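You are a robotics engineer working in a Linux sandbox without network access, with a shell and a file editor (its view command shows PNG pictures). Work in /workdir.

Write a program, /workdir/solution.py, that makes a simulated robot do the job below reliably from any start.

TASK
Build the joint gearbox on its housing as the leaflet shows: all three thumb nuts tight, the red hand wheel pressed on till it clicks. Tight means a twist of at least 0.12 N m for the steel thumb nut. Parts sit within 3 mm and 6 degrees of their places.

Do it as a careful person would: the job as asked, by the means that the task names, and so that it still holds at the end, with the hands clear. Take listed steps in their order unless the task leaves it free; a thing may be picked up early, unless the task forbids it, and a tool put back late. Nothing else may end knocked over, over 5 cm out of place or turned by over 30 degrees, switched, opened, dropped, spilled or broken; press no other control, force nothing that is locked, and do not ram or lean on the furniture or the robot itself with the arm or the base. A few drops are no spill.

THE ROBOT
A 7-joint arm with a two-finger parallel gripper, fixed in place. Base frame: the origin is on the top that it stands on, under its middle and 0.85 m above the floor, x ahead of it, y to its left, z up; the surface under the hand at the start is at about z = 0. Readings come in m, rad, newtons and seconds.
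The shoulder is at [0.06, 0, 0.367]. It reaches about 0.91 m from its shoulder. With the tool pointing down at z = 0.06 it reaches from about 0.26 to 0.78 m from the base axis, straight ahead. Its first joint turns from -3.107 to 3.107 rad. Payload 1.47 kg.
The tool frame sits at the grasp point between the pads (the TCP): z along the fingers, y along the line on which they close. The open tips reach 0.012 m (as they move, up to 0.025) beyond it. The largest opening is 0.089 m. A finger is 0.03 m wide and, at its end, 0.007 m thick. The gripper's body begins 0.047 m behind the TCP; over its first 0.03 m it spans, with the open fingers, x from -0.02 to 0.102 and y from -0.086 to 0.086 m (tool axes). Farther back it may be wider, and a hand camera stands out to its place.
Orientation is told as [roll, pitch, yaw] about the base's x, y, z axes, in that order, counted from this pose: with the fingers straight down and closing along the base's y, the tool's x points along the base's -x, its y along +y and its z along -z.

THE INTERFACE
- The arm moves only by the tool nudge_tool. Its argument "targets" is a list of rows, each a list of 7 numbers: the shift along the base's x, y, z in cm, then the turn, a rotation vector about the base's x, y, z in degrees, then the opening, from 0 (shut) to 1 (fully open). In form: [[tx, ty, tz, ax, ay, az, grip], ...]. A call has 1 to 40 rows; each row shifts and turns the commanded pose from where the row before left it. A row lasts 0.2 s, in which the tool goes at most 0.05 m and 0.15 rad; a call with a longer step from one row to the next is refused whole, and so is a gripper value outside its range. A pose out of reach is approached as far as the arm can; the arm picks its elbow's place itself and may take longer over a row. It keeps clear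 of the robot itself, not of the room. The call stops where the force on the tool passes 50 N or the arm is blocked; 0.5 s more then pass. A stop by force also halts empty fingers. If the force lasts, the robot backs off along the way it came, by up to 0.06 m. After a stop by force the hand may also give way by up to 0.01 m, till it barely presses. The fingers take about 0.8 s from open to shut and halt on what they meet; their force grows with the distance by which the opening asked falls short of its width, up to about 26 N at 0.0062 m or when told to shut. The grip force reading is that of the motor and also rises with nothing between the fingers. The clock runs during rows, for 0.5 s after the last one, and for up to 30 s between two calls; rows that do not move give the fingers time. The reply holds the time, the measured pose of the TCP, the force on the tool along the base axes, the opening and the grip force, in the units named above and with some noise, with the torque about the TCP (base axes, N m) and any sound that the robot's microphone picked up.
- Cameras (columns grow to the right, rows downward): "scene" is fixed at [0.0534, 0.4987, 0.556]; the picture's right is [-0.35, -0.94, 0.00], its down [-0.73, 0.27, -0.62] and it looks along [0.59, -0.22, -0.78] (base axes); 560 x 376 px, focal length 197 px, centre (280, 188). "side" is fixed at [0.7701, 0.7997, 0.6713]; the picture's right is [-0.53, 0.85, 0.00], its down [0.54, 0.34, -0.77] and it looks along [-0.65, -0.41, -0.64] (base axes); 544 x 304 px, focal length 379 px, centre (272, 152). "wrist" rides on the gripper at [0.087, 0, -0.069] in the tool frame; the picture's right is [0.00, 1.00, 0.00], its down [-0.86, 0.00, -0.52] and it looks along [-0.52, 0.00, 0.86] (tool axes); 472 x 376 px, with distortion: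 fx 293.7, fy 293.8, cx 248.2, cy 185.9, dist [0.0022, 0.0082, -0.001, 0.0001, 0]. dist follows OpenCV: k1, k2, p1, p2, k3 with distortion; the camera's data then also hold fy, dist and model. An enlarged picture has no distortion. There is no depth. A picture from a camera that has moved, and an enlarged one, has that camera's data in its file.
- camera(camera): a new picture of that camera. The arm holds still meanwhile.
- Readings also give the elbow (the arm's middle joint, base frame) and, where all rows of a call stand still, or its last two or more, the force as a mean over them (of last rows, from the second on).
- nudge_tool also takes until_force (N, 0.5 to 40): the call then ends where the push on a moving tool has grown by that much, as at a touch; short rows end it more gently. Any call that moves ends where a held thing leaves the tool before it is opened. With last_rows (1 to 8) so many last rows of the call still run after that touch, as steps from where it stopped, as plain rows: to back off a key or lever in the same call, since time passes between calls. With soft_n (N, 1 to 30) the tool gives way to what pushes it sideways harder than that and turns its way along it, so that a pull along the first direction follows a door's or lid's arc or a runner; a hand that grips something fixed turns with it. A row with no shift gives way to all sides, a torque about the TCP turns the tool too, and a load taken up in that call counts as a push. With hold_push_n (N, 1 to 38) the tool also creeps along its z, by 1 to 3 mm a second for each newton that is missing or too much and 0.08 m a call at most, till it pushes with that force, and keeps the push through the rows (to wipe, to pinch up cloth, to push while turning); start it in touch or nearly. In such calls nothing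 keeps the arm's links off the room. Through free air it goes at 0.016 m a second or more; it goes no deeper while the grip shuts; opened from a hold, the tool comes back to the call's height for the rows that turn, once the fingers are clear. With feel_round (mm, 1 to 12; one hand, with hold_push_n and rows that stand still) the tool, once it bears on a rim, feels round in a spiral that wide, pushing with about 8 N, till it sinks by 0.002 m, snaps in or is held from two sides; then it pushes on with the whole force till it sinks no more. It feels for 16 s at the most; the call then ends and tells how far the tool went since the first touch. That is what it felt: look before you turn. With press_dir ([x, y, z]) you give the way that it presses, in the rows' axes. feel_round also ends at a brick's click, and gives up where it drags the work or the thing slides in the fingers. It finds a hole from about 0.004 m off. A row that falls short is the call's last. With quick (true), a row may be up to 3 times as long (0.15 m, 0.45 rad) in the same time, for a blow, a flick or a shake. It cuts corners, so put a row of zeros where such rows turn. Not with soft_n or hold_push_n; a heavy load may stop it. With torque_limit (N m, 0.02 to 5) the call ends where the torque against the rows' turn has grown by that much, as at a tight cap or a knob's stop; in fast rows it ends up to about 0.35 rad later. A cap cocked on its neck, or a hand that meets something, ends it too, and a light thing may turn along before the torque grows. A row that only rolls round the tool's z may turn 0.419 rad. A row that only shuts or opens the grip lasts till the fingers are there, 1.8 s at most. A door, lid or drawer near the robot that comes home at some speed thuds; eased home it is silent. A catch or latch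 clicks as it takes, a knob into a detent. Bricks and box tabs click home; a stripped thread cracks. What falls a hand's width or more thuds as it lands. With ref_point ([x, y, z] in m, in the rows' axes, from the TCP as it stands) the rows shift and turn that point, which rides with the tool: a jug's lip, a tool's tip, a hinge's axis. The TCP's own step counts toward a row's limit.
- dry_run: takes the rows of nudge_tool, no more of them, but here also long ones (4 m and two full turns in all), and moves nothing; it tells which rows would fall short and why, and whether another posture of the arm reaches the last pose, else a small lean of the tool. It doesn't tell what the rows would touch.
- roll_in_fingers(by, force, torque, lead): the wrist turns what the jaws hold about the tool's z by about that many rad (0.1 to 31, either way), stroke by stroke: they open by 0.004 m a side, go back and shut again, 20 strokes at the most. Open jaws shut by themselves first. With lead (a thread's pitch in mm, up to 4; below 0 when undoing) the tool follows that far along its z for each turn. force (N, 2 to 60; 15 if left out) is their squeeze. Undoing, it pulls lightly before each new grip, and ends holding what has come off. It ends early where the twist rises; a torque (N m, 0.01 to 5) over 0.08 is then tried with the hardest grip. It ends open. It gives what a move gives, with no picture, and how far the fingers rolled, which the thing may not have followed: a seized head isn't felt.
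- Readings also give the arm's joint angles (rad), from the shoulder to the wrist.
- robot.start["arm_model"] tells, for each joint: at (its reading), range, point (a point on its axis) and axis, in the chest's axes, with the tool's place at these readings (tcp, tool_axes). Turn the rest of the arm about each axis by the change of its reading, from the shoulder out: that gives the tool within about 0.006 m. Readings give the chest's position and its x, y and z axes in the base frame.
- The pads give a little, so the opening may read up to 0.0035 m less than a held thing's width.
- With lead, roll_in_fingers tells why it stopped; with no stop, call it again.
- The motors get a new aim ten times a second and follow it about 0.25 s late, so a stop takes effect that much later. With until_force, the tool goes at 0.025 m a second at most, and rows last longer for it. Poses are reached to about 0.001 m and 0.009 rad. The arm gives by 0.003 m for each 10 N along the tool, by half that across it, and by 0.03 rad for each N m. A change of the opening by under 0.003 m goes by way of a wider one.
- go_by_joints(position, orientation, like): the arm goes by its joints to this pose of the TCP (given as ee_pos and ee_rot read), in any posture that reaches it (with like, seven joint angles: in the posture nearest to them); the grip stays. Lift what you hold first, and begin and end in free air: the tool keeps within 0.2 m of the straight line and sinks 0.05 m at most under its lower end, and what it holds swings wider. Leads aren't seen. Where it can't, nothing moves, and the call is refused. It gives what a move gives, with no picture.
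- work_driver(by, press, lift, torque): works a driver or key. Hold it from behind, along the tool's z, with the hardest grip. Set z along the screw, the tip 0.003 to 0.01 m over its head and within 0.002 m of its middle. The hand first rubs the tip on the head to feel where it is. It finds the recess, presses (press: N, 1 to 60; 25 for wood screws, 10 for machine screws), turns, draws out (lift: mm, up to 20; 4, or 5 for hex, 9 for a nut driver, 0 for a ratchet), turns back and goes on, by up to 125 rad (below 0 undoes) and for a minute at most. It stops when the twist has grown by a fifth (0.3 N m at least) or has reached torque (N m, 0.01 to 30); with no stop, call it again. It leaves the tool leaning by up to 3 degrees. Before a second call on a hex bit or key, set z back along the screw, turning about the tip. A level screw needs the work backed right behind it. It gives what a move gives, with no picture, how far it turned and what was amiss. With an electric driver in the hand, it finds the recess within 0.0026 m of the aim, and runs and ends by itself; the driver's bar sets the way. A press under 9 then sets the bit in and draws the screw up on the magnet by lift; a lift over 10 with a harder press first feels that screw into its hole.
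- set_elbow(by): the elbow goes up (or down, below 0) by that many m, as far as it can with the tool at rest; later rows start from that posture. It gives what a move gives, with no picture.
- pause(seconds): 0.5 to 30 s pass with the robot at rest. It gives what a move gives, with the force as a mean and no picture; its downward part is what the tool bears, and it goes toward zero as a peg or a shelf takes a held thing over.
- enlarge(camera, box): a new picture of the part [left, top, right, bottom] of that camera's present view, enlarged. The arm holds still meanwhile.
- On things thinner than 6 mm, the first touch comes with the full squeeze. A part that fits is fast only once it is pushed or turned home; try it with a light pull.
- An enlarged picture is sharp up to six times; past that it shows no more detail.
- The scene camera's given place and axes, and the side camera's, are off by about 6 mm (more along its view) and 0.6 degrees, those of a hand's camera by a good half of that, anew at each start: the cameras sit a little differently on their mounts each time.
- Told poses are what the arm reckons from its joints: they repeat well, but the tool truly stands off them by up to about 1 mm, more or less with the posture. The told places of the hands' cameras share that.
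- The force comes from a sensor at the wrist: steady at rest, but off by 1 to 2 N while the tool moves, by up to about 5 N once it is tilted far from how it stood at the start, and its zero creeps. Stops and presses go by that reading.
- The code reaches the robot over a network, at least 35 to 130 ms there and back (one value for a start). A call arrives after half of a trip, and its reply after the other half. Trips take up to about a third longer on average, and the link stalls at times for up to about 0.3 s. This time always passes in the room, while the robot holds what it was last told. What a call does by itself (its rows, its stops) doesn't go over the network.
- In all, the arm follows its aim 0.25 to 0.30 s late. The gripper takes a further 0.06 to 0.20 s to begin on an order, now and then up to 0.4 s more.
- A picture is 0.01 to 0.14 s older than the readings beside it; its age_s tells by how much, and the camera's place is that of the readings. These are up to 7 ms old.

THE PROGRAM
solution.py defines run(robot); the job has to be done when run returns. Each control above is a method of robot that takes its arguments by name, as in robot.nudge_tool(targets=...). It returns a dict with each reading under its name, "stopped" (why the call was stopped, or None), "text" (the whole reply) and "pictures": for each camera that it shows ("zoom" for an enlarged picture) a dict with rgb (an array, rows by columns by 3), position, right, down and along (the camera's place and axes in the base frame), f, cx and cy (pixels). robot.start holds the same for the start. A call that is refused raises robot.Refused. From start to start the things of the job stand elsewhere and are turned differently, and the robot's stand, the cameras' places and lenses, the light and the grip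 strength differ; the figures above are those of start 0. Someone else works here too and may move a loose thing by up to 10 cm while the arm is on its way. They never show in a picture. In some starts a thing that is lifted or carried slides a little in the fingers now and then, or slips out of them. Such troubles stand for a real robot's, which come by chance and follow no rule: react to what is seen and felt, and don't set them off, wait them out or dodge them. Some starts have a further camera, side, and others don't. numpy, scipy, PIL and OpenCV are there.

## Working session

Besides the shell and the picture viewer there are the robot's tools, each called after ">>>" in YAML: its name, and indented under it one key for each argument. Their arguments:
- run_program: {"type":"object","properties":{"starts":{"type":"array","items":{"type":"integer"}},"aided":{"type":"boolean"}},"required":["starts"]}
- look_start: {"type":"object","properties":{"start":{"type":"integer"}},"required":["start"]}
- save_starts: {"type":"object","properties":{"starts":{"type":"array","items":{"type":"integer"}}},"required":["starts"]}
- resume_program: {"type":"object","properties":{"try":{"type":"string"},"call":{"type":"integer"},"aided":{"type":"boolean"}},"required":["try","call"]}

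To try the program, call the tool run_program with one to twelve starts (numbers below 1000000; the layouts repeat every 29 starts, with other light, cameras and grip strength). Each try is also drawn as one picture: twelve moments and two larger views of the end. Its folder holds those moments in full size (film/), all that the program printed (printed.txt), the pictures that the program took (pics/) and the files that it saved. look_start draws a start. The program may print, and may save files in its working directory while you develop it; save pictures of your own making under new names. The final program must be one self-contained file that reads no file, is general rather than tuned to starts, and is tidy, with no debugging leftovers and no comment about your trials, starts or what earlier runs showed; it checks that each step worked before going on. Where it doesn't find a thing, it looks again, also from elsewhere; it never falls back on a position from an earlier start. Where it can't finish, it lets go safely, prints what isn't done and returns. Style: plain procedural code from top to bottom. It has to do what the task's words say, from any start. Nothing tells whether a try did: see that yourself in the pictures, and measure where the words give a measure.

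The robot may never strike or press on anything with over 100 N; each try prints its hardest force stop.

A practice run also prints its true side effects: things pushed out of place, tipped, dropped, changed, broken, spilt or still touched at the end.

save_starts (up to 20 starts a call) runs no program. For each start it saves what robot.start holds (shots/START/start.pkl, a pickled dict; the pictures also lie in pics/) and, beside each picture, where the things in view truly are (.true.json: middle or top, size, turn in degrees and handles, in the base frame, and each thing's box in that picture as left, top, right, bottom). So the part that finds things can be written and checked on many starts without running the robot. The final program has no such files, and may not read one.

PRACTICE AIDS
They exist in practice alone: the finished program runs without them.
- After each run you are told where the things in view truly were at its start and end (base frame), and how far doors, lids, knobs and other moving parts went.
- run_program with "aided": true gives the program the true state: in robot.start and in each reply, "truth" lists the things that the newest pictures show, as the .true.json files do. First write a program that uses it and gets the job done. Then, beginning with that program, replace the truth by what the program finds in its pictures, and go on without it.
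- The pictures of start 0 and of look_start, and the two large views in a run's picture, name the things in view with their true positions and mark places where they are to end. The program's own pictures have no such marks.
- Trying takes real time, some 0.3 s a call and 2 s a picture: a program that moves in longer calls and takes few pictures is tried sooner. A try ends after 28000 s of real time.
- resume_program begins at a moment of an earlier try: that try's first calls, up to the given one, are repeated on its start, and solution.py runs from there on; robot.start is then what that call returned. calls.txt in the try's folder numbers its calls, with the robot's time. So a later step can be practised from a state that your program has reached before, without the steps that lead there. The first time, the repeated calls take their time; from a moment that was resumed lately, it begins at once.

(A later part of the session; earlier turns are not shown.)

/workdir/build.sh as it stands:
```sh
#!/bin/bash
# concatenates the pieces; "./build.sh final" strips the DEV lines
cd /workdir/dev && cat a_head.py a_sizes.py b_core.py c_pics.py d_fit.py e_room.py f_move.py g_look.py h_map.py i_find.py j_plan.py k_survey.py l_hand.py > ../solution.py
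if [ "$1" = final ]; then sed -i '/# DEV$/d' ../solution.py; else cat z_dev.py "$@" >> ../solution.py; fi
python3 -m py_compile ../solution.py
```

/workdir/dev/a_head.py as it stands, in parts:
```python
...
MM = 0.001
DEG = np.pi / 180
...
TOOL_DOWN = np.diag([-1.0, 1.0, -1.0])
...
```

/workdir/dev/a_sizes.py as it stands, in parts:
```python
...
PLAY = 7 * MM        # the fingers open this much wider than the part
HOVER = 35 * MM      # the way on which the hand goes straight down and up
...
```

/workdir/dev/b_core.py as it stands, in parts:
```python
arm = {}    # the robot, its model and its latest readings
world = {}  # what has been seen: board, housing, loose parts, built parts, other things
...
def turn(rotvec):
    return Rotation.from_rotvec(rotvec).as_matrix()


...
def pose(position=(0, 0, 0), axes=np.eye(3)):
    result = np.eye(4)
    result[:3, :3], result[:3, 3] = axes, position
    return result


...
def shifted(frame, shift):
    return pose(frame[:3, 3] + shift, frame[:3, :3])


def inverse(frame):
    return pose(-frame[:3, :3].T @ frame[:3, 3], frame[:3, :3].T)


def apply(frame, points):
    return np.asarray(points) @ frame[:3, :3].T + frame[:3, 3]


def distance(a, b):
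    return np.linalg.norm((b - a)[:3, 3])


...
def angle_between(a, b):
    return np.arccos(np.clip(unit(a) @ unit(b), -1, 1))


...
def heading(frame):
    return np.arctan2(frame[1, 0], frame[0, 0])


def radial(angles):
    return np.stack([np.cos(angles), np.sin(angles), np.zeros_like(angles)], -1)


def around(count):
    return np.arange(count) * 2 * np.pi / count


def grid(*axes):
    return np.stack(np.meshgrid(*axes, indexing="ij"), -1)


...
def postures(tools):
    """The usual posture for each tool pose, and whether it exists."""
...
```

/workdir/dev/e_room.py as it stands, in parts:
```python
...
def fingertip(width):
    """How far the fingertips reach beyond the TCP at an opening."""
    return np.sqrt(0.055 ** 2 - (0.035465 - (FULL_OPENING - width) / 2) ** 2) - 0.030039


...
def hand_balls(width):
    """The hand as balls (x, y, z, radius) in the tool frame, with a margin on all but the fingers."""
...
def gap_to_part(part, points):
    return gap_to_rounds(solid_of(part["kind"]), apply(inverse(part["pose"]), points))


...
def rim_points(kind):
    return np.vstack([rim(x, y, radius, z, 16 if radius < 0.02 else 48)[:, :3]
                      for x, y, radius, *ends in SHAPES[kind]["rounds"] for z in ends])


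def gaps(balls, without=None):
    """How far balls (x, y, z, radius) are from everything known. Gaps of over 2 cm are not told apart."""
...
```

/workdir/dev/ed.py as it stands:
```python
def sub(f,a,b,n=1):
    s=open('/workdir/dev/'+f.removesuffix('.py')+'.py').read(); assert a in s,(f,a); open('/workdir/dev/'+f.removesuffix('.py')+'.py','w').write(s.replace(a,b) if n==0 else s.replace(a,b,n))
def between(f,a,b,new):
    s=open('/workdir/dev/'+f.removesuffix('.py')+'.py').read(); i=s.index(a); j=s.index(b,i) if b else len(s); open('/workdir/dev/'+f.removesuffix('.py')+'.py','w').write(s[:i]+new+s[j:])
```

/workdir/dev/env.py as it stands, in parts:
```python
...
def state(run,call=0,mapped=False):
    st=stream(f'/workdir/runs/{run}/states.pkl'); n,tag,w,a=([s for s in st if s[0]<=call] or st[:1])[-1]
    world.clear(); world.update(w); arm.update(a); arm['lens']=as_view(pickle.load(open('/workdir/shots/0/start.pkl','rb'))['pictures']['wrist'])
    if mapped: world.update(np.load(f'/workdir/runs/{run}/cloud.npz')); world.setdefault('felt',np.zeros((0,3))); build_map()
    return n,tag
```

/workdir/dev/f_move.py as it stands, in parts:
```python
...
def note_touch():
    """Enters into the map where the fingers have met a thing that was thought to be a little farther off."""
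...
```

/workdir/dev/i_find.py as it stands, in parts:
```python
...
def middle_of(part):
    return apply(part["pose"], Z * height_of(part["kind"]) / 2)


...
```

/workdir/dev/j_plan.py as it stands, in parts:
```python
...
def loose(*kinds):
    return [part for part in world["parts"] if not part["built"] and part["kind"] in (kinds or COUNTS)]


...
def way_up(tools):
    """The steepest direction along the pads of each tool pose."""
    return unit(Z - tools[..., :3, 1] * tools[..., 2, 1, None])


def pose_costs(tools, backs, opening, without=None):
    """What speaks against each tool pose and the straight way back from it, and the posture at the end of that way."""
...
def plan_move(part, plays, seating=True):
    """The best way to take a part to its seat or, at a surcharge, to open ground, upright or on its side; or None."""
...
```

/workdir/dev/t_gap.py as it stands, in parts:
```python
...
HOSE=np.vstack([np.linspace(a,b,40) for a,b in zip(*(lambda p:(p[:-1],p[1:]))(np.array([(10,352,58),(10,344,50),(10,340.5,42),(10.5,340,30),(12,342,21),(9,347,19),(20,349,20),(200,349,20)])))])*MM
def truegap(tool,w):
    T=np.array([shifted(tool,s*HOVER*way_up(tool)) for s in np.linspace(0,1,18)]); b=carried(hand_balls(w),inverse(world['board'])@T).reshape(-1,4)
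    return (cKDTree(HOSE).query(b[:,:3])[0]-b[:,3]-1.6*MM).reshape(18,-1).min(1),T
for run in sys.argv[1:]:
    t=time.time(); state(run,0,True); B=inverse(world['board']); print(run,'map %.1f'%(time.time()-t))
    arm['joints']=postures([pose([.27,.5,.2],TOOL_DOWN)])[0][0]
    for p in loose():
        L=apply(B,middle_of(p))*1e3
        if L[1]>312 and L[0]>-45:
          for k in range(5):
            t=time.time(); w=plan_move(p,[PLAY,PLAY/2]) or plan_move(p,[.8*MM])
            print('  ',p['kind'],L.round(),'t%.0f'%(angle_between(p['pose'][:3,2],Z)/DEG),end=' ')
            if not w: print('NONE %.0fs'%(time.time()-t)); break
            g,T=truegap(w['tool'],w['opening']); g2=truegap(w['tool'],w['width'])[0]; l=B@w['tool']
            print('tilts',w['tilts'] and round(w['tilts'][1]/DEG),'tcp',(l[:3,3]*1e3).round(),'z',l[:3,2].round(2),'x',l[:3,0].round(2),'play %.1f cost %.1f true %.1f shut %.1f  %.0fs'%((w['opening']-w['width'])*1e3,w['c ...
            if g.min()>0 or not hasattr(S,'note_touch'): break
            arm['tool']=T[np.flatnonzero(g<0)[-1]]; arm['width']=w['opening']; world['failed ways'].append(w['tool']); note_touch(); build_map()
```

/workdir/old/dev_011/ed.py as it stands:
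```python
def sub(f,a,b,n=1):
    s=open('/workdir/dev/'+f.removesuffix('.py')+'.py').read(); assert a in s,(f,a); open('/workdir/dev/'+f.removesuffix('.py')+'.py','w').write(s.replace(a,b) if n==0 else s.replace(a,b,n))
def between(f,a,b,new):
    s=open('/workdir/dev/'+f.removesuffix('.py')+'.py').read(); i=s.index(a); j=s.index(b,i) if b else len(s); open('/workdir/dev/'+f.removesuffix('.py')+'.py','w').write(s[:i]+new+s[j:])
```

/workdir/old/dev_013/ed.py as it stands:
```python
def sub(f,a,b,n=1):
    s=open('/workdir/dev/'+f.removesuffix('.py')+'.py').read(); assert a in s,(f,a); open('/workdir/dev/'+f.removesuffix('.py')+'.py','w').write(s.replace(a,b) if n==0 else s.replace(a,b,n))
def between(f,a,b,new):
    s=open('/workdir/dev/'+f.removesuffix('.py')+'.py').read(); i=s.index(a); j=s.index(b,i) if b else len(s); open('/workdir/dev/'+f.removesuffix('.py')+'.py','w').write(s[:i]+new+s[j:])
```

```bash
cd /workdir && cat > /tmp/e.py <<'EOF'
exec(open('/workdir/dev/ed.py').read())
between('j_plan','def plan_next',None,'''def pushing_poses(part, track):
    """The poses from which the shut fingers can sweep a part along the x of a frame in its middle, and their costs."""
    tips = hand_balls(0)[hand_balls(0)[:, 2] > fingertip(0) - 10 * MM, :3]
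    rims = apply(inverse(track) @ part["pose"], rim_points(part["kind"]))
    tools, misses = [], []
    for quarter, lean in grid(around(4), np.arange(-60, 61, 4) * DEG).reshape(-1, 2):
        axes = turn(X * lean) @ turn(Z * quarter) @ TOOL_DOWN
        points = tips @ axes.T
        corner = [points[:, 0].max(), *points[points[:, 2].argmin(), 1:]]
        shifts = grid([rims[:, 0].min() / MM - 2], np.arange(-16, 17), np.arange(-4, 4)).reshape(-1, 3) * MM - corner
        miss = np.linalg.norm(((points + shifts[:, None]) / rims.max(0))[..., 1:], axis=-1).min(1)
        tools += [track @ pose(shift, axes) for shift in shifts[miss < 0.7]]
        misses += list(miss[miss < 0.7])
    return np.array(tools), 6 * np.array(misses) ** 2


def plan_push(part):
    """The best way to sweep a part with the shut fingers to where it is easier to take, or None."""
    best = {"cost": np.inf}
    for angle in heading(world["board"]) + around(4):
        along = radial(angle)
        tools, misses = pushing_poses(part, pose(middle_of(part), turn(Z * angle)))
        costs, joints = pose_costs(tools, Z * HOVER, 0)
        for step in range(1, 17):
            keep = np.argsort(costs + misses)[:250]
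            tools, costs, misses, joints, shift = tools[keep], costs[keep], misses[keep], joints[keep], along * step / 100
            costs = np.maximum(costs, pose_costs(pose(shift) @ tools, Z * HOVER, 0, part)[0])
            k = (costs + misses).argmin()
            cost = costs[k] + misses[k] + 0.1 * step
            if cost + 1 >= best["cost"] or gaps(np.r_[middle_of(part) + shift, 0][None], part)[0] < 3 * MM:
                break
            if step % 3 == 1 and step > 1:
                part["pose"] = shifted(part["pose"], shift)
                cost += 0.5 * (plan_move(part, [PLAY], False) or {"cost": 30})["cost"]
                part["pose"] = shifted(part["pose"], -shift)
                if cost < best["cost"]:
                    best = {"cost": cost, "tool": tools[k], "joints": joints[k], "push": shift}
    return best if best["cost"] < np.inf else None


def plan_next(kind):
    """The part to move next for a step, and the way to do it: one of its kind, or else one that is in their way."""
    parts = sorted(loose(kind), key=lambda part: distance(part["pose"], world["housing"]) - 0.1 * part["pose"][2, 2]
                   + 0.2 * part.get("misses", 0))
    middles = np.array([middle_of(part) for part in parts])
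    others = [other for other in loose() if other["kind"] != kind and gap_to_part(other, middles).min() < 0.04]
    for plays, shrinkage in (([PLAY, PLAY / 2], 0), ([PLAY / 2], 1.5 * MM), ([PLAY / 2, 0.8 * MM], 3 * MM)):
        for part in parts + others:
            world["free"] += shrinkage  # the map errs on the safe side, and the hand stops at a touch
            way = (part.get("misses", 0) % 3 == 2 and plan_push(part)
                   or plan_move(part, plays, part["kind"] == kind) or shrinkage and plan_push(part))
            world["free"] -= shrinkage
            if way:
                return part, way
    return None, None
''')
EOF
python3 /tmp/e.py; ./build.sh; python3 - <<'EOF'
s=open('/workdir/dev/t_gap.py').read(); i=s.index('for run in sys.argv')
open('/workdir/dev/t_gap.py','w').write(s[:i].replace('def truegap(tool,w):','def truegap(tool,w,push=None):').replace("T=np.array([shifted(tool,s*HOVER*way_up(tool)) for s in np.linspace(0,1,18)])","T=np.array([shifted(tool,s*push) for s in np.linspace(1,0,60) if push is not None]+[shifted(tool,s*HOVER*(way_up(tool) if push is None else Z)) for s in np.linspace(0,2,70)])").replace('reshape(18,-1)','reshape(len(T),-1)')+'''for run in sys.argv[1:]:
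    t=time.time(); state(run,0,True); B=inverse(world['board']); print(run,'map %.1f'%(time.time()-t)); S.log=lambda *a:0
    arm['joints']=postures([pose([.27,.5,.2],TOOL_DOWN)])[0][0]
    for p in loose('roller')+loose('nut'):
        L=apply(B,middle_of(p))*1e3
        if L[1]>312 and L[0]>-45:
          allp=world['parts']; world['parts']=[q for q in allp if q is p or q['kind'] not in('roller','nut')]
          for k in range(7):
            t=time.time(); p['misses']=k; w=plan_next(p['kind'])[1]
            print('  ',p['kind'],L.round(),'t%.0f'%(angle_between(p['pose'][:3,2],Z)/DEG),end=' ')
            if not w: print('NONE %.0fs'%(time.time()-t)); break
            op=w.get('opening',0); g,T=truegap(w['tool'],op,w.get('push')); l=B@w['tool']; f=apply(l,hand_balls(op)[:,:3])
            print('PUSH %s'%(B[:3,:3]@w['push']*1e3).round() if 'push' in w else 'tilts %s play %.1f'%(w['tilts'] and round(w['tilts'][1]/DEG),(op-w['width'])*1e3),'low',(f[f[:,2].argmin()]*1e3).round(),'z',l[:3,2].round(2),'x',l[:3,0].round(1),'cost %.1f true %.1f  %.0fs'%(w['cost'],g.min()*1e3,time.time()-t))
            if g.min()>0: break
            arm['tool']=T[np.flatnonzero(g<0)[-1]]; arm['width']=op; world['failed ways'].append(w['tool']); note_touch()
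          world['parts']=allp
''')
EOF
export OMP_NUM_THREADS=1; python3 dev/t_gap.py 013_start64 013_start65 011_start51 > /tmp/o1 2>&1 & python3 dev/t_gap.py 013_start69 011_start40 013_start86 > /tmp/o2 2>&1; wait; cat /tmp/o1 /tmp/o2 | sed -E 's/ +/ /g; s/\.( |\])/\1/g'
```

```text
013_start64 map 2.5
 roller [ 36 333 7] t90 tilts 90 play 3.5 low [ 52 325 3] z [ 0.01 0.71 -0.71] x [0 0.7 0.7] cost 14.7 true 3.1 5s
013_start65 map 3.3
 nut [ 31 320 11] t59 tilts 90 play 7.0 low [ 52 320 8] z [-0 0.61 -0.79] x [0 0.8 0.6] cost 12.9 true -1.5 4s
 nut [ 31 320 11] t59 tilts 90 play 3.5 low [ 51 316 6] z [-0 0.38 -0.92] x [-0 -0.9 -0.4] cost 12.8 true -1.3 6s
 nut [ 31 320 11] t59 PUSH [-160 -0 0] low [ 75 319 13] z [-0 0.34 -0.94] x [-1 0 0] cost 5.3 true 4.2 33s
011_start51 map 3.2
 roller [ 98 332 7] t90 PUSH [-40 0 0] low [141 324 5] z [-0 0.28 -0.96] x [-1 0 0] cost 7.0 true 8.1 31s
 nut [126 334 7] t0 tilts None play 7.0 low [148 315 2] z [-0 0.26 -0.97] x [-0 -1 -0.3] cost 5.9 true 3.1 5s
013_start69 map 2.7
 roller [ 67 331 10] t0 tilts None play 7.0 low [ 85 342 4] z [-0 -0 -1] x [-0 -1 0] cost 3.1 true 3.9 2s
 roller [ 1 325 7] t89 tilts 90 play 7.0 low [ 18 341 4] z [-0 -0 -1] x [-0 -1 0] cost 10.0 true -1.2 5s
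 roller [ 1 325 7] t89 tilts 90 play 3.5 low [ 16 341 4] z [-0 -0 -1] x [-0 -1 0] cost 12.4 true -1.2 6s
 roller [ 1 325 7] t89 PUSH [-70 0 0] low [ 41 325 8] z [-0 0.47 -0.88] x [ 1 -0 -0] cost 7.0 true 1.2 36s
011_start40 map 3.1
 roller [ 0 324 8] t86 tilts 90 play 7.0 low [ 18 313 2] z [-0 0.07 -1 ] x [ 0 -1 -0.1] cost 9.7 true -1.1 4s
 roller [ 0 324 8] t86 tilts 90 play 3.5 low [ 16 315 3] z [-0 0.26 -0.97] x [0 1 0.3] cost 11.5 true -0.6 5s
 roller [ 0 324 8] t86 PUSH [-70 0 0] low [ 40 323 9] z [-0 0.41 -0.91] x [ 1 -0 -0] cost 6.6 true 1.9 29s
 roller [ 67 330 10] t0 tilts None play 7.0 low [ 50 342 4] z [ 0 -0 -1] x [-0 -1 0] cost 4.6 true 4.4 6s
013_start86 map 2.7
 roller [ 53 317 10] t0 tilts None play 7.0 low [ 71 314 11] z [-0 0.38 -0.92] x [0 0.9 0.4] cost 4.6 true 5.9 5s
 roller [ -6 324 10] t0 tilts None play 7.0 low [-23 314 10] z [ 0 0.26 -0.97] x [-0 1 0.3] cost 6.0 true -1.3 6s
 roller [ -6 324 10] t0 tilts None play 7.0 low [-23 321 10] z [ 0 0.79 -0.61] x [-0 0.6 0.8] cost 9.6 true -0.1 8s
 roller [ -6 324 10] t0 PUSH [-70 0 0] low [ 34 321 11] z [-0 0.41 -0.91] x [-1 0 0] cost 4.7 true 3.9 41s
```

```bash
cd /workdir && wc -l dev/*.py solution.py && cat dev/l_hand.py
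```

```text
   138 dev/a_core.py
    19 dev/a_head.py
    78 dev/a_sizes.py
   138 dev/b_core.py
    37 dev/base0.py
    79 dev/c_pics.py
   120 dev/d_fit.py
   129 dev/e_room.py
     4 dev/ed.py
    55 dev/env.py
     1 dev/env0.py
   156 dev/f_move.py
    34 dev/fake.py
   102 dev/g_look.py
   115 dev/h_map.py
   279 dev/i_find.py
   315 dev/j_plan.py
   111 dev/k_survey.py
   438 dev/l_hand.py
    52 dev/t_calib.py
    16 dev/t_contacts.py
    28 dev/t_fake.py
    18 dev/t_find.py
    22 dev/t_gap.py
    16 dev/t_look.py
    35 dev/t_odd.py
    14 dev/t_plan.py
     7 dev/t_plot.py
    47 dev/x_collect.py
    33 dev/x_nut.py
    33 dev/x_survey.py
    37 dev/z_dev.py
  2116 solution.py
  4822 total


# ---------------------------------------------------------------- close looks

def span_of(kind):
    return 1.15 * np.hypot(2 * radius_of(kind), height_of(kind)) + 0.012


def edges_among(thing):
    """The function that tells which edges of a thing show past the things round it."""
    return edges_for(thing["kind"], [other for other in world["fixed"][:1] + world["parts"]
                                     if other is not thing and distance(other["pose"], thing["pose"]) < 0.13])


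def best_fit(part, starts, view, slack, slack_axes=np.eye(3)):
    """Fits a part to a view from several poses, the first by choice. Returns the best fit and its score."""
    fits = [fit(edges_among(part), start, [view], np.array([2.5, 1.5, 1, 0.6, 0.5]) * MM, slack, slack_axes,
                Z * height_of(part["kind"]) / 2) for start in starts]
    return max(fits, key=lambda entry: entry[1] + 0.03 * (entry is fits[0]))


def turned_by_legs(flange, frame, view, most):
    """A pose of the flange, turned by at most so much to where its thin, shiny legs show best in a view."""
    tones = np.sqrt(cv2.GaussianBlur(view["rgb"].astype(np.float32).mean(2), (0, 0), 0.7) + 4)

    def evidence(turned):
        edges = edges_among(flange)(turned, view)
        edges[:, 2] = edges[:, 2].clip(MM)  # their ends are chamfered
        _, pixels, normals, _ = edge_pixels(view, turned, edges[edges[:, 2] < 17.5 * MM])
        if not len(pixels):
            return 0
        places = pixels[:, None] + np.array([-3.6, -1.2, 1.2, 3.6])[:, None] * normals[:, None]
        profile = np.mean([sample(tones, places + k * normals[:, None, ::-1] * [1, -1]) for k in range(-3, 4)], 0)
        return (np.minimum(np.abs(profile @ [1, -3, 3, -1]) / 1.2, 1) - 0.2).sum() / np.sqrt(len(pixels))

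    best = max((frame @ spun(angle) for angle in np.arange(-most, most + 0.1 * DEG, 0.5 * DEG)), key=evidence)
    if "robot" in arm: log("  legs %.1f %.1f" % (evidence(best), twist_between(frame, best)[2] / DEG))  # DEV
    return best if evidence(best) > 2.5 else frame


def look_closely(part):
    """Corrects the pose of a loose part from where the hand hovers. Tells whether the part may be there."""
    if out_of_sight(part, arm["tool"][None])[0]:
        return True
    kind, frame = part["kind"], part["pose"]
    view = close_up(middle_of(part), span_of(kind))
    tilt = 1e-5 if abs(frame[2, 2]) > 0.9999 else 2 * DEG
    starts = [frame] + [shifted(frame, shift) for shift in 3 * MM * radial(around(6))]
    found, score = best_fit(part, starts, view, [5 * MM, 5 * MM, 1e-6, tilt, tilt, 10 * DEG])
    colour = 1 if kind in GREY else colour_overlap(kind, found, [cut_out(view, kind, middle_of(part))])
    log(" close", kind, "%.2f %.2f" % (score, colour), (found - frame)[:3, 3] * 1e3, twist_between(frame, found) / DEG)  # DEV
    snap("close_" + kind, view, [(edges_among(part), found)])  # DEV
    if score < 0.5 or colour < 0.4 and score < 0.75:
        return False
    if kind == "flange":
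        found = turned_by_legs(part, found, view, 45 * DEG)
    part["pose"] = right_way_round(kind, found, [view]) if kind == "wheel" else found
    return True


def measure_hold():
    """Looks how the part sits between the fingers, where it may have slid. Tells whether it could be made out."""
    if not holding():
        return False
    part = arm["held"]
    view = close_up(middle_of(part), span_of(part["kind"]) + 8 * MM)
    up, across = way_up(arm["tool"]), arm["tool"][:3, 1]
    pinch = apply(arm["tool"], Z * (fingertip(arm["width"]) - 5 * MM))
    starts = [pose(pinch - up * slide * MM, turn(across * swivel * DEG)) @ shifted(part["pose"], -pinch)
              for swivel in (0, -12, 12) for slide in (0, -4, 4, 8, 12)]
    found, score = best_fit(part, starts, view, [0.3 * MM, 0.3 * MM, 1.5 * MM, 1 * DEG, 4 * DEG, 2 * DEG],
                            np.column_stack([np.cross(across, up), across, up]))
    log(" hold", part["kind"], "%.2f" % score, (middle_of({**part, "pose": found}) - middle_of(part)) @ np.column_stack([np.cross(across, up), across, up]) * 1e3, twist_between(part["pose"], found) @ np.column_stack([np.cross(across, up), across, up]) / DEG, "w %.1f" % (arm["width"] * 1e3))  # DEV
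    snap("hold_" + part["kind"], view, [(edges_among(part), found)])  # DEV
    if part["kind"] == "flange":
        found = found @ spun(heading(inverse(found) @ part["pose"]))
        if (found - world["housing"])[2, 3] > 0.04:
            found = turned_by_legs(part, found, view, 5 * DEG)
    if score > 0.5:
        part["pose"], arm["hold"] = found, inverse(arm["tool"]) @ found
    return score > 0.5


def refit(part, view):
    """Corrects where a part stands on the housing, within its play."""
    found, score = best_fit(part, [part["pose"]], view, [MM, MM, 1e-6, 1e-6, 1e-6, 5 * DEG])
    if score > 0.5:
        part["pose"] = found


def sight_housing():
    """Measures the housing and what is on it from here, since the arm errs a little differently in each posture."""
    known = world["housing"]
    view = close_up(apply(known, Z * 0.02), 0.15)
    edges = []
    for thing in world["fixed"][:1] + built("roller", "ring"):
        own, local = edges_among(thing)(thing["pose"], view), inverse(known) @ thing["pose"]
        edges.append(np.hstack([apply(local, own[:, :3]), own[:, 3:] @ local[:3, :3].T]))
    found, score = fit(lambda *_: np.vstack(edges), known, [view], np.array([3, 2, 1.2, 0.8, 0.5, 0.5]) * MM,
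                       [2 * MM, 2 * MM, 0.5 * MM, 1e-6, 1e-6, 0.5 * DEG])
    if score > 0.5:
        for thing in world["fixed"][:1] + built():
            thing["pose"] = found @ inverse(known) @ thing["pose"]
        world["housing"] = found
        if all(distance(flange["pose"], found) > 0.07 for flange in built("flange") + loose("flange")):
            for part in built("shaft", "bearing", "disc"):
                refit(part, view)
    log("  sight %.2f" % score, (found - known)[:3, 3] * 1e3, "z %.1f yaw %.2f" % (found[2, 3] * 1e3, heading(found) / DEG), *["%s %s %.1f" % (p["kind"][0], (inverse(found) @ p["pose"])[:2, 3] * 1e3, misfit(p)) for p in built("shaft", "bearing", "disc")])  # DEV
    snap("sight", view, [(lambda *_: np.vstack(edges), found)] + [(edges_among(p), p["pose"]) for p in built("shaft", "bearing", "disc")])  # DEV
    return view


def inspect(part):
    """Looks, from other sides too if need be, how a part sits over its seat. Tells whether it is there."""
    for wrist in (None, -1.5, 1.5):
        if wrist is None or stand_over(seat_for(part)[:3, 3] * [1, 1, 0] + Z * 0.15, wrist):
            sight_housing()
            seat = seat_for(part)
            view = close_up(apply(seat, Z * (height_of(part["kind"]) / 2 + 6 * MM)), span_of(part["kind"]) + 0.012)
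            found, score = best_fit(part, [shifted(seat, Z * height * MM) for height in range(0, 22, 3)], view,
                                    [0.3 * MM, 0.3 * MM, 3 * MM, 1 * DEG, 1 * DEG, 10 * DEG])
            log(" seat", part["kind"], "%.2f" % score, (found - seat)[:3, 3] * 1e3, twist_between(seat, found) / DEG, "misfit %.1f" % misfit({**part, "pose": found}))  # DEV
            snap("seat_" + part["kind"], view, [(edges_among(part), found)])  # DEV
            if score > 0.58:
                part["pose"] = found
                return True
    return False


def misfit(part):
    """How far the shaft is turned from its place, or the disc is in the rollers' way; one is as much as may be."""
    local = inverse(world["housing"]) @ part["pose"]
    if part["kind"] == "disc":
        lobes = apply(local, rim(0, 0, DISC_RADIUS, 0.01, 720)[:, :3])[:, :2] / MM
        return (7.6 - cKDTree(lobes).query(PINS)[0].min()) / 0.65
    return abs(heading(local)) / (6 * DEG) if part["kind"] == "shaft" else 0.0


# ---------------------------------------------------------------- handling a part

def stand_over(place, wrist):
    """Takes the hand, pointing down, to a place, with its wrist near an angle. Tells whether it got there."""
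    tools = np.array([pose(place, turn(Z * angle) @ TOOL_DOWN) for angle in around(36)])
    costs, joints = pose_costs(tools, 0 * Z, arm["width"])
    best = (costs + 3 * np.abs(joints[:, 6] - wrist)).argmin()
    return costs[best] < np.inf and travel(tools[best], joints[best]) and glide(tools[best])


def holding():
    """Whether a part is between the fingers; its pose is brought up to date."""
    if arm["held"]:
        arm["held"]["pose"] = arm["tool"] @ arm["hold"]
        if arm["width"] < 5 * MM:
            arm["held"] = None
    return bool(arm["held"])


def let_go(rise=HOVER):
    """Opens the fingers a little and draws them up."""
    holding()
    arm["held"] = None
    set_fingers(max(arm["opening"], min(arm["width"] + PLAY, FULL_OPENING)))
    glide(shifted(arm["aim"], max(rise, HOVER) * way_up(arm["aim"])), speed=0.08, rest=1)


def take(part, way):
    """Goes to a part and closes the fingers on it. Tells whether the hand has it."""
    planned, back = part["pose"], HOVER * way_up(way["tool"])
    world["failed ways"].append(way["tool"])
    set_fingers(way["opening"])
    if not (travel(shifted(way["tool"], back), way["joints"]) and glide(shifted(way["tool"], back))):
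        return False
    if not look_closely(part):
        world["doubts"].append(planned)
        find_again(part)
        return False
    tool, leeway = part["pose"] @ inverse(way["hold"]), 6 * MM if part.get("replanned") else 2.5 * MM
    if np.linalg.norm(apply(tool - way["tool"], Z * 0.02)) > leeway or np.linalg.norm(twist_between(tool, way["tool"])) > 40 * leeway:
        world["failed ways"].pop()
        part["replanned"] = True
        return False
    down = glide(shifted(tool, back)) and feel_to(tool)
    if down:
        set_fingers(0, rest=1)
    log(" grip %.1f of %.1f" % (arm["width"] * 1e3, way["width"] * 1e3), arm["force"], (arm["tool"] - tool)[:3, 3] * 1e3)  # DEV
    least = 8 * MM if way["tilts"] == LYING else way["width"] - 4.5 * MM
    if not (down and least < arm["width"] < way["width"] + 2.5 * MM):
        set_fingers(way["opening"])
        glide(shifted(tool, 2 * back), speed=0.08)
        part["misses"] = part.get("misses", 0) + 1
        find_again(part)
        return False
    arm["held"], arm["hold"] = part, inverse(arm["tool"]) @ part["pose"]
    arm["hold"][1, 3] = way["hold"][1, 3]
    world["failed ways"].pop()
    return True


def lift():
    """Draws the held part up, off the pins and the shaft if it is over the housing."""
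    local = inverse(world["housing"]) @ arm["tool"] @ arm["hold"]
    rise = 0.064 - local[2, 3] if np.hypot(*local[:2, 3]) < FLOOR_RADIUS else HOVER
    glide(shifted(arm["aim"], Z * max(rise, 0)), speed=0.06)


def carry(goals, rise):
    """Brings the held part over the best of the goals, and returns that goal, or None."""
    for _ in range(3):
        if holding():
            cost, goal, joints = best_goal(arm["held"], arm["hold"], arm["width"], goals, rise, arm["joints"])
            if cost == np.inf:
                log("  no goal")  # DEV
                break
            above = shifted(goal @ inverse(arm["hold"]), Z * rise)
            if travel(above, joints) and glide(above) and holding():
                return goal
            goals = goals[np.abs(goals - goal).max((1, 2)) > 1e-9]
    return None


def set_down(part, tilts):
    """Sets the held part down on open ground, or else right under the hand."""
    kind = part["kind"]
    goal = carry(resting_poses(kind, arm["hold"], free_spots(part), tilts), HOVER)
    if goal is not None:
        if glide(shifted(arm["aim"], -Z * (HOVER - 0.01)), until_force=6):
            glide(shifted(arm["aim"], -Z * 0.016), speed=0.008, until_force=3)
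    elif holding():
        glide(shifted(arm["aim"], -Z * arm["aim"][2, 3]), speed=0.02, until_force=4)
    let_go()
    part["detours"] = part.get("detours", 0) + 1
    if goal is None or tilts == LYING:
        find_again(part, 0.13 if goal is None else 0.07)
    else:
        place = part["pose"][:3, 3]
        part["pose"] = pose([*place[:2], level_under(place)], turn_onto(goal[:3, 2], Z) @ goal[:3, :3])


def lower(part, seat, height):
    """Lowers the held part to a height over its seat, or till it meets something. Returns how high it is then."""
    outward = unit((seat - world["housing"])[:3, 3] * [1, 1, 0])
    seated = seat @ inverse(arm["hold"])

    def tool_at(level):
        return shifted(seated, Z * level + outward * MM * np.interp(level / MM, *SWERVES.get(part["kind"], ([0], [0]))))

    level = (arm["tool"] @ arm["hold"] - seat)[2, 3]
    glide(tool_at(level))
    levels = np.linspace(level, height - 0.5 * MM, int(abs(level - height) / (2.2 * MM)) + 2)
    if not send([tool_at(level) for level in levels[1:]], until_force=8) and holding():
        arm["aim"] = tool_at((arm["tool"] - seated)[2, 3])
    log("  over %.1f" % ((arm["tool"] - seated)[2, 3] * 1e3), (arm["tool"] - seated)[:2, 3] * 1e3, arm["force"])  # DEV
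    return (arm["tool"] - seated)[2, 3]


def put_on(part, height):
    """Brings the held part down to a height over its seat, feeling for the way where it catches. Tells if it did."""
    enough = max(release_heights(part["kind"])) + 2 * MM
    for feeling in (0, 2, 3):
        if not measure_hold():
            return False
        sight_housing()
        seat = seat_for(part)
        level = lower(part, seat, height)
        if part["kind"] == "flange" and level < 12 * MM:  # its legs stand on the disc, unless they have found the holes
            for angle in np.array([1.5, -1.5, 3, -3]) * (1 + feeling) * DEG:
                if level > enough and holding():
                    glide(shifted(arm["aim"], Z * 3 * MM))
                    level = lower(part, seat @ spun(angle), height)
        elif level > enough and feeling and holding():
            glide(arm["aim"], hold_push_n=8, feel_round=feeling, press_dir=[0, 0, -1])
            glide(shifted(arm["aim"], Z * 1.5 * MM))
            level = (arm["tool"] @ arm["hold"] - seat)[2, 3]
            log("  felt %.1f" % (level * 1e3))  # DEV
        if level < enough:
            return holding()
        glide(shifted(arm["aim"], Z * 6 * MM), speed=0.04, rest=1)
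    return False


def true_up(part):
    """Shifts and turns the held shaft or disc on its seat till it is seen to stand as the leaflet shows."""
    for attempt in range(12):
        view = sight_housing()
        part["pose"] = pose([*middle_of(part)[:2], world["housing"][2, 3]]) @ spun(heading(part["pose"]))
        refit(part, view)
        for bearing in built("bearing"):
            bearing["pose"] = part["pose"]
        home = pose(apply(world["housing"], X * CAM * (part["kind"] == "disc")), seat_for(part)[:3, :3])
        log("  true up %.2f" % misfit(part), (part["pose"] - home)[:2, 3] * 1e3, twist_between(home, part["pose"])[2:] / DEG, arm["force"])  # DEV
        if misfit(part) < 0.4 + 0.04 * attempt:
            break
        glide(part_way(part["pose"], home, 0.5 if attempt else 0.9) @ inverse(part["pose"]) @ arm["aim"], rest=1)


def screw_down(nut):
    """Turns a nut down its stud, stroke by stroke. Tells whether it came tight."""
    width = 2 * radius_of("nut")
    reach = fingertip(width) + 4.5 * MM
    set_fingers(width + 8 * MM)
    if not stand_over(nut["pose"][:3, 3] + Z * (reach + 0.022), -2.75):
        return False
    height, idle, tight = (nut["pose"] - seat_for(nut))[2, 3], [], False
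    sight_housing()
    seat = seat_for(nut)

    def tool_at(level):
        return pose(seat[:3, 3] + Z * (reach + max(level, 0)), turn_onto(arm["aim"][:3, 2], -Z) @ arm["aim"][:3, :3])

    if glide(tool_at(height + 0.014)) and glide(tool_at(height), until_force=8):
        for stroke in range(int(height / (0.85 * MM)) + 4):
            if stroke:
                arm["opening"], tool = width + 8 * MM, tool_at(height - stroke * 0.9 * MM)
                back = np.linspace(0, 2.85 + min(arm["joints"][6], 2.8), 15)
                send([arm["aim"], *(tool @ spun(-angle) for angle in back)])
            idle.append(arm["twist"])
            arm["opening"], tool = 0, shifted(arm["aim"], -Z * 1.1 * MM)
            free = send([arm["aim"], *(tool @ spun(0.4 * row) for row in range(15))], torque_limit=0.15)
            twists = [arm["twist"] - np.mean(idle)]
            while (not free or twists[0] > 0.08) and len(twists) < 7 and not tight:
                glide(arm["aim"] @ spun(0.06))
                twists.append(arm["twist"] - np.mean(idle))
                tight = len(twists) > 3 and np.mean(twists[-3:]) > TIGHT
            log("  stroke", stroke, "z %.1f j %.2f w %.1f" % ((arm["tool"] - seat)[2, 3] * 1e3 - reach * 1e3, arm["joints"][6], arm["width"] * 1e3), np.array(twists), arm["force"])  # DEV
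            if tight:
                break
    set_fingers(width + 8 * MM)
    glide(shifted(arm["aim"], Z * HOVER), speed=0.08, rest=1)
    return tight


def clicked():
    return any("snap" in sound or "click" in sound for sound in arm["sounds"])


def press_home(wheel):
    """Presses the wheel on with the shut fingers, harder each time. Tells whether it has clicked."""
    if clicked():
        return True
    set_fingers(0)
    if stand_over(apply(wheel["pose"], Z * height_of("wheel")) + Z * (fingertip(0) + 0.012), arm["joints"][6]):
        above = arm["aim"]
        for force in (22, 30, 40):
            if not clicked():
                glide(shifted(above, -Z * 0.03), speed=0.006, until_force=force)
                glide(above, speed=0.05)
        glide(shifted(above, Z * 0.02))
    set_fingers(0.05, rest=1)
    return clicked()


# ---------------------------------------------------------------- the job

def accept(part):
    """Checks a part that was put on, makes it fast if it has to be, and counts it as built if it sits as it should."""
    fasten = {"nut": screw_down, "wheel": press_home}.get(part["kind"])
    seen, fast = inspect(part), not fasten
    if seen and fasten and on_seat(part):
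        fast = fasten(part)
        seen = inspect(part)
    if not seen:
        find_again(part)
    elif fast and on_seat(part, 1.8 * MM) and misfit(part) < 1:
        seat = seat_for(part)
        level = pose([*middle_of(part)[:2], seat[2, 3]]) @ spun(heading(part["pose"]))
        part.update(built=True, pose=seat if COUNTS[part["kind"]] > 1 else level)


def move(part, way):
    """Takes a part in a planned way to its seat, or to open ground."""
    kind = part["kind"]
    log(kind.upper(), apply(inverse(world["board"]), middle_of(part)) * 1e3, "tilt %.0f" % (angle_between(part["pose"][:3, 2], Z) / DEG), "STAGE %.0f" % (way["tilts"][1] / DEG) if way["tilts"] else "", "lean %.0f slant %.0f cost %.1f" % (angle_between(way["hold"][:3, 2], -Z) / DEG, angle_between(way["tool"][:3, 2], -Z) / DEG, way["cost"]))  # DEV
    if not take(part, way):
        return
    arm["sounds"] = []
    goal = None if way["tilts"] else release_poses(part)[0]
    if way["tilts"] or not on_seat(part):
        lift()
        if holding() and not way["tilts"]:
            goal = carry(release_poses(part), rise_of(kind))
    if goal is not None and put_on(part, (goal - seat_for(part))[2, 3]):
        if kind in ("shaft", "disc"):
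            true_up(part)
        let_go(rise_of(kind))
        accept(part)
    elif holding():
        if goal is not None:
            lift()
        set_down(part, way["tilts"] or upright_tilts(kind))
    else:
        log("  SLIPPED", middle_of(part) * 1e3)  # DEV
        let_go()
        find_again(part)


def work_on(kind):
    """Makes one attempt at bringing a part of a kind to its place, or nearer to it."""
    keep_state(kind)  # DEV
    waiting = next((part for part in loose(kind) if on_seat(part)), None)
    if waiting and kind not in ("shaft", "disc"):
        if stand_over(waiting["pose"][:3, 3] * [1, 1, 0] + Z * 0.14, arm["joints"][6]):
            accept(waiting)
        if kind in ("nut", "wheel") or not any(part is waiting for part in loose(kind)):
            return
    if not loose(kind) and not search(kind):
        return
    part, way = plan_next(kind)
    if part is None:
        log("NO PLAN", kind, [middle_of(p) for p in loose(kind)])  # DEV
        world["doubts"].append(loose(kind)[0]["pose"])
        find_again(loose(kind)[0], 0.08)
        return
    move(part, way)
    if kind == "roller" and any(on_seat(roller) for roller in loose(kind)):  # it hangs on the disc's rim
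        built("disc")[0]["built"] = False


def steps_left():
    return [kind for kind in HEIGHTS for _ in range(COUNTS[kind] - len(built(kind)))]


def run(robot):
    robot = Counting(robot)  # DEV
    arm.update(robot=robot, model=robot.start["arm_model"], chest=np.array(robot.start["chest position"]), sounds=[],
               lens=as_view(robot.start["pictures"]["wrist"]), correction=np.eye(4), opening=FULL_OPENING, held=None)
    world.update({"parts": [], "failed ways": [], "doubts": []})
    note(robot.start)
    arm["mount"] = inverse(arm["tool"]) @ arm["lens"]["camera"]
    arm["shoulder"] = forward(arm["joints"])[1][0, 0]
    if survey() or survey():
        fewest, failures = len(steps_left()), 0
        while steps_left() and failures < 10:
            work_on(steps_left()[0])
            failures = 0 if len(steps_left()) < fewest else failures + 1
            fewest = min(fewest, len(steps_left()))
    glide(shifted(arm["aim"], Z * 0.06))
    keep_state("end")  # DEV
    print("Not done: " + ", ".join(steps_left()) if steps_left() else "The gearbox is built.")
```

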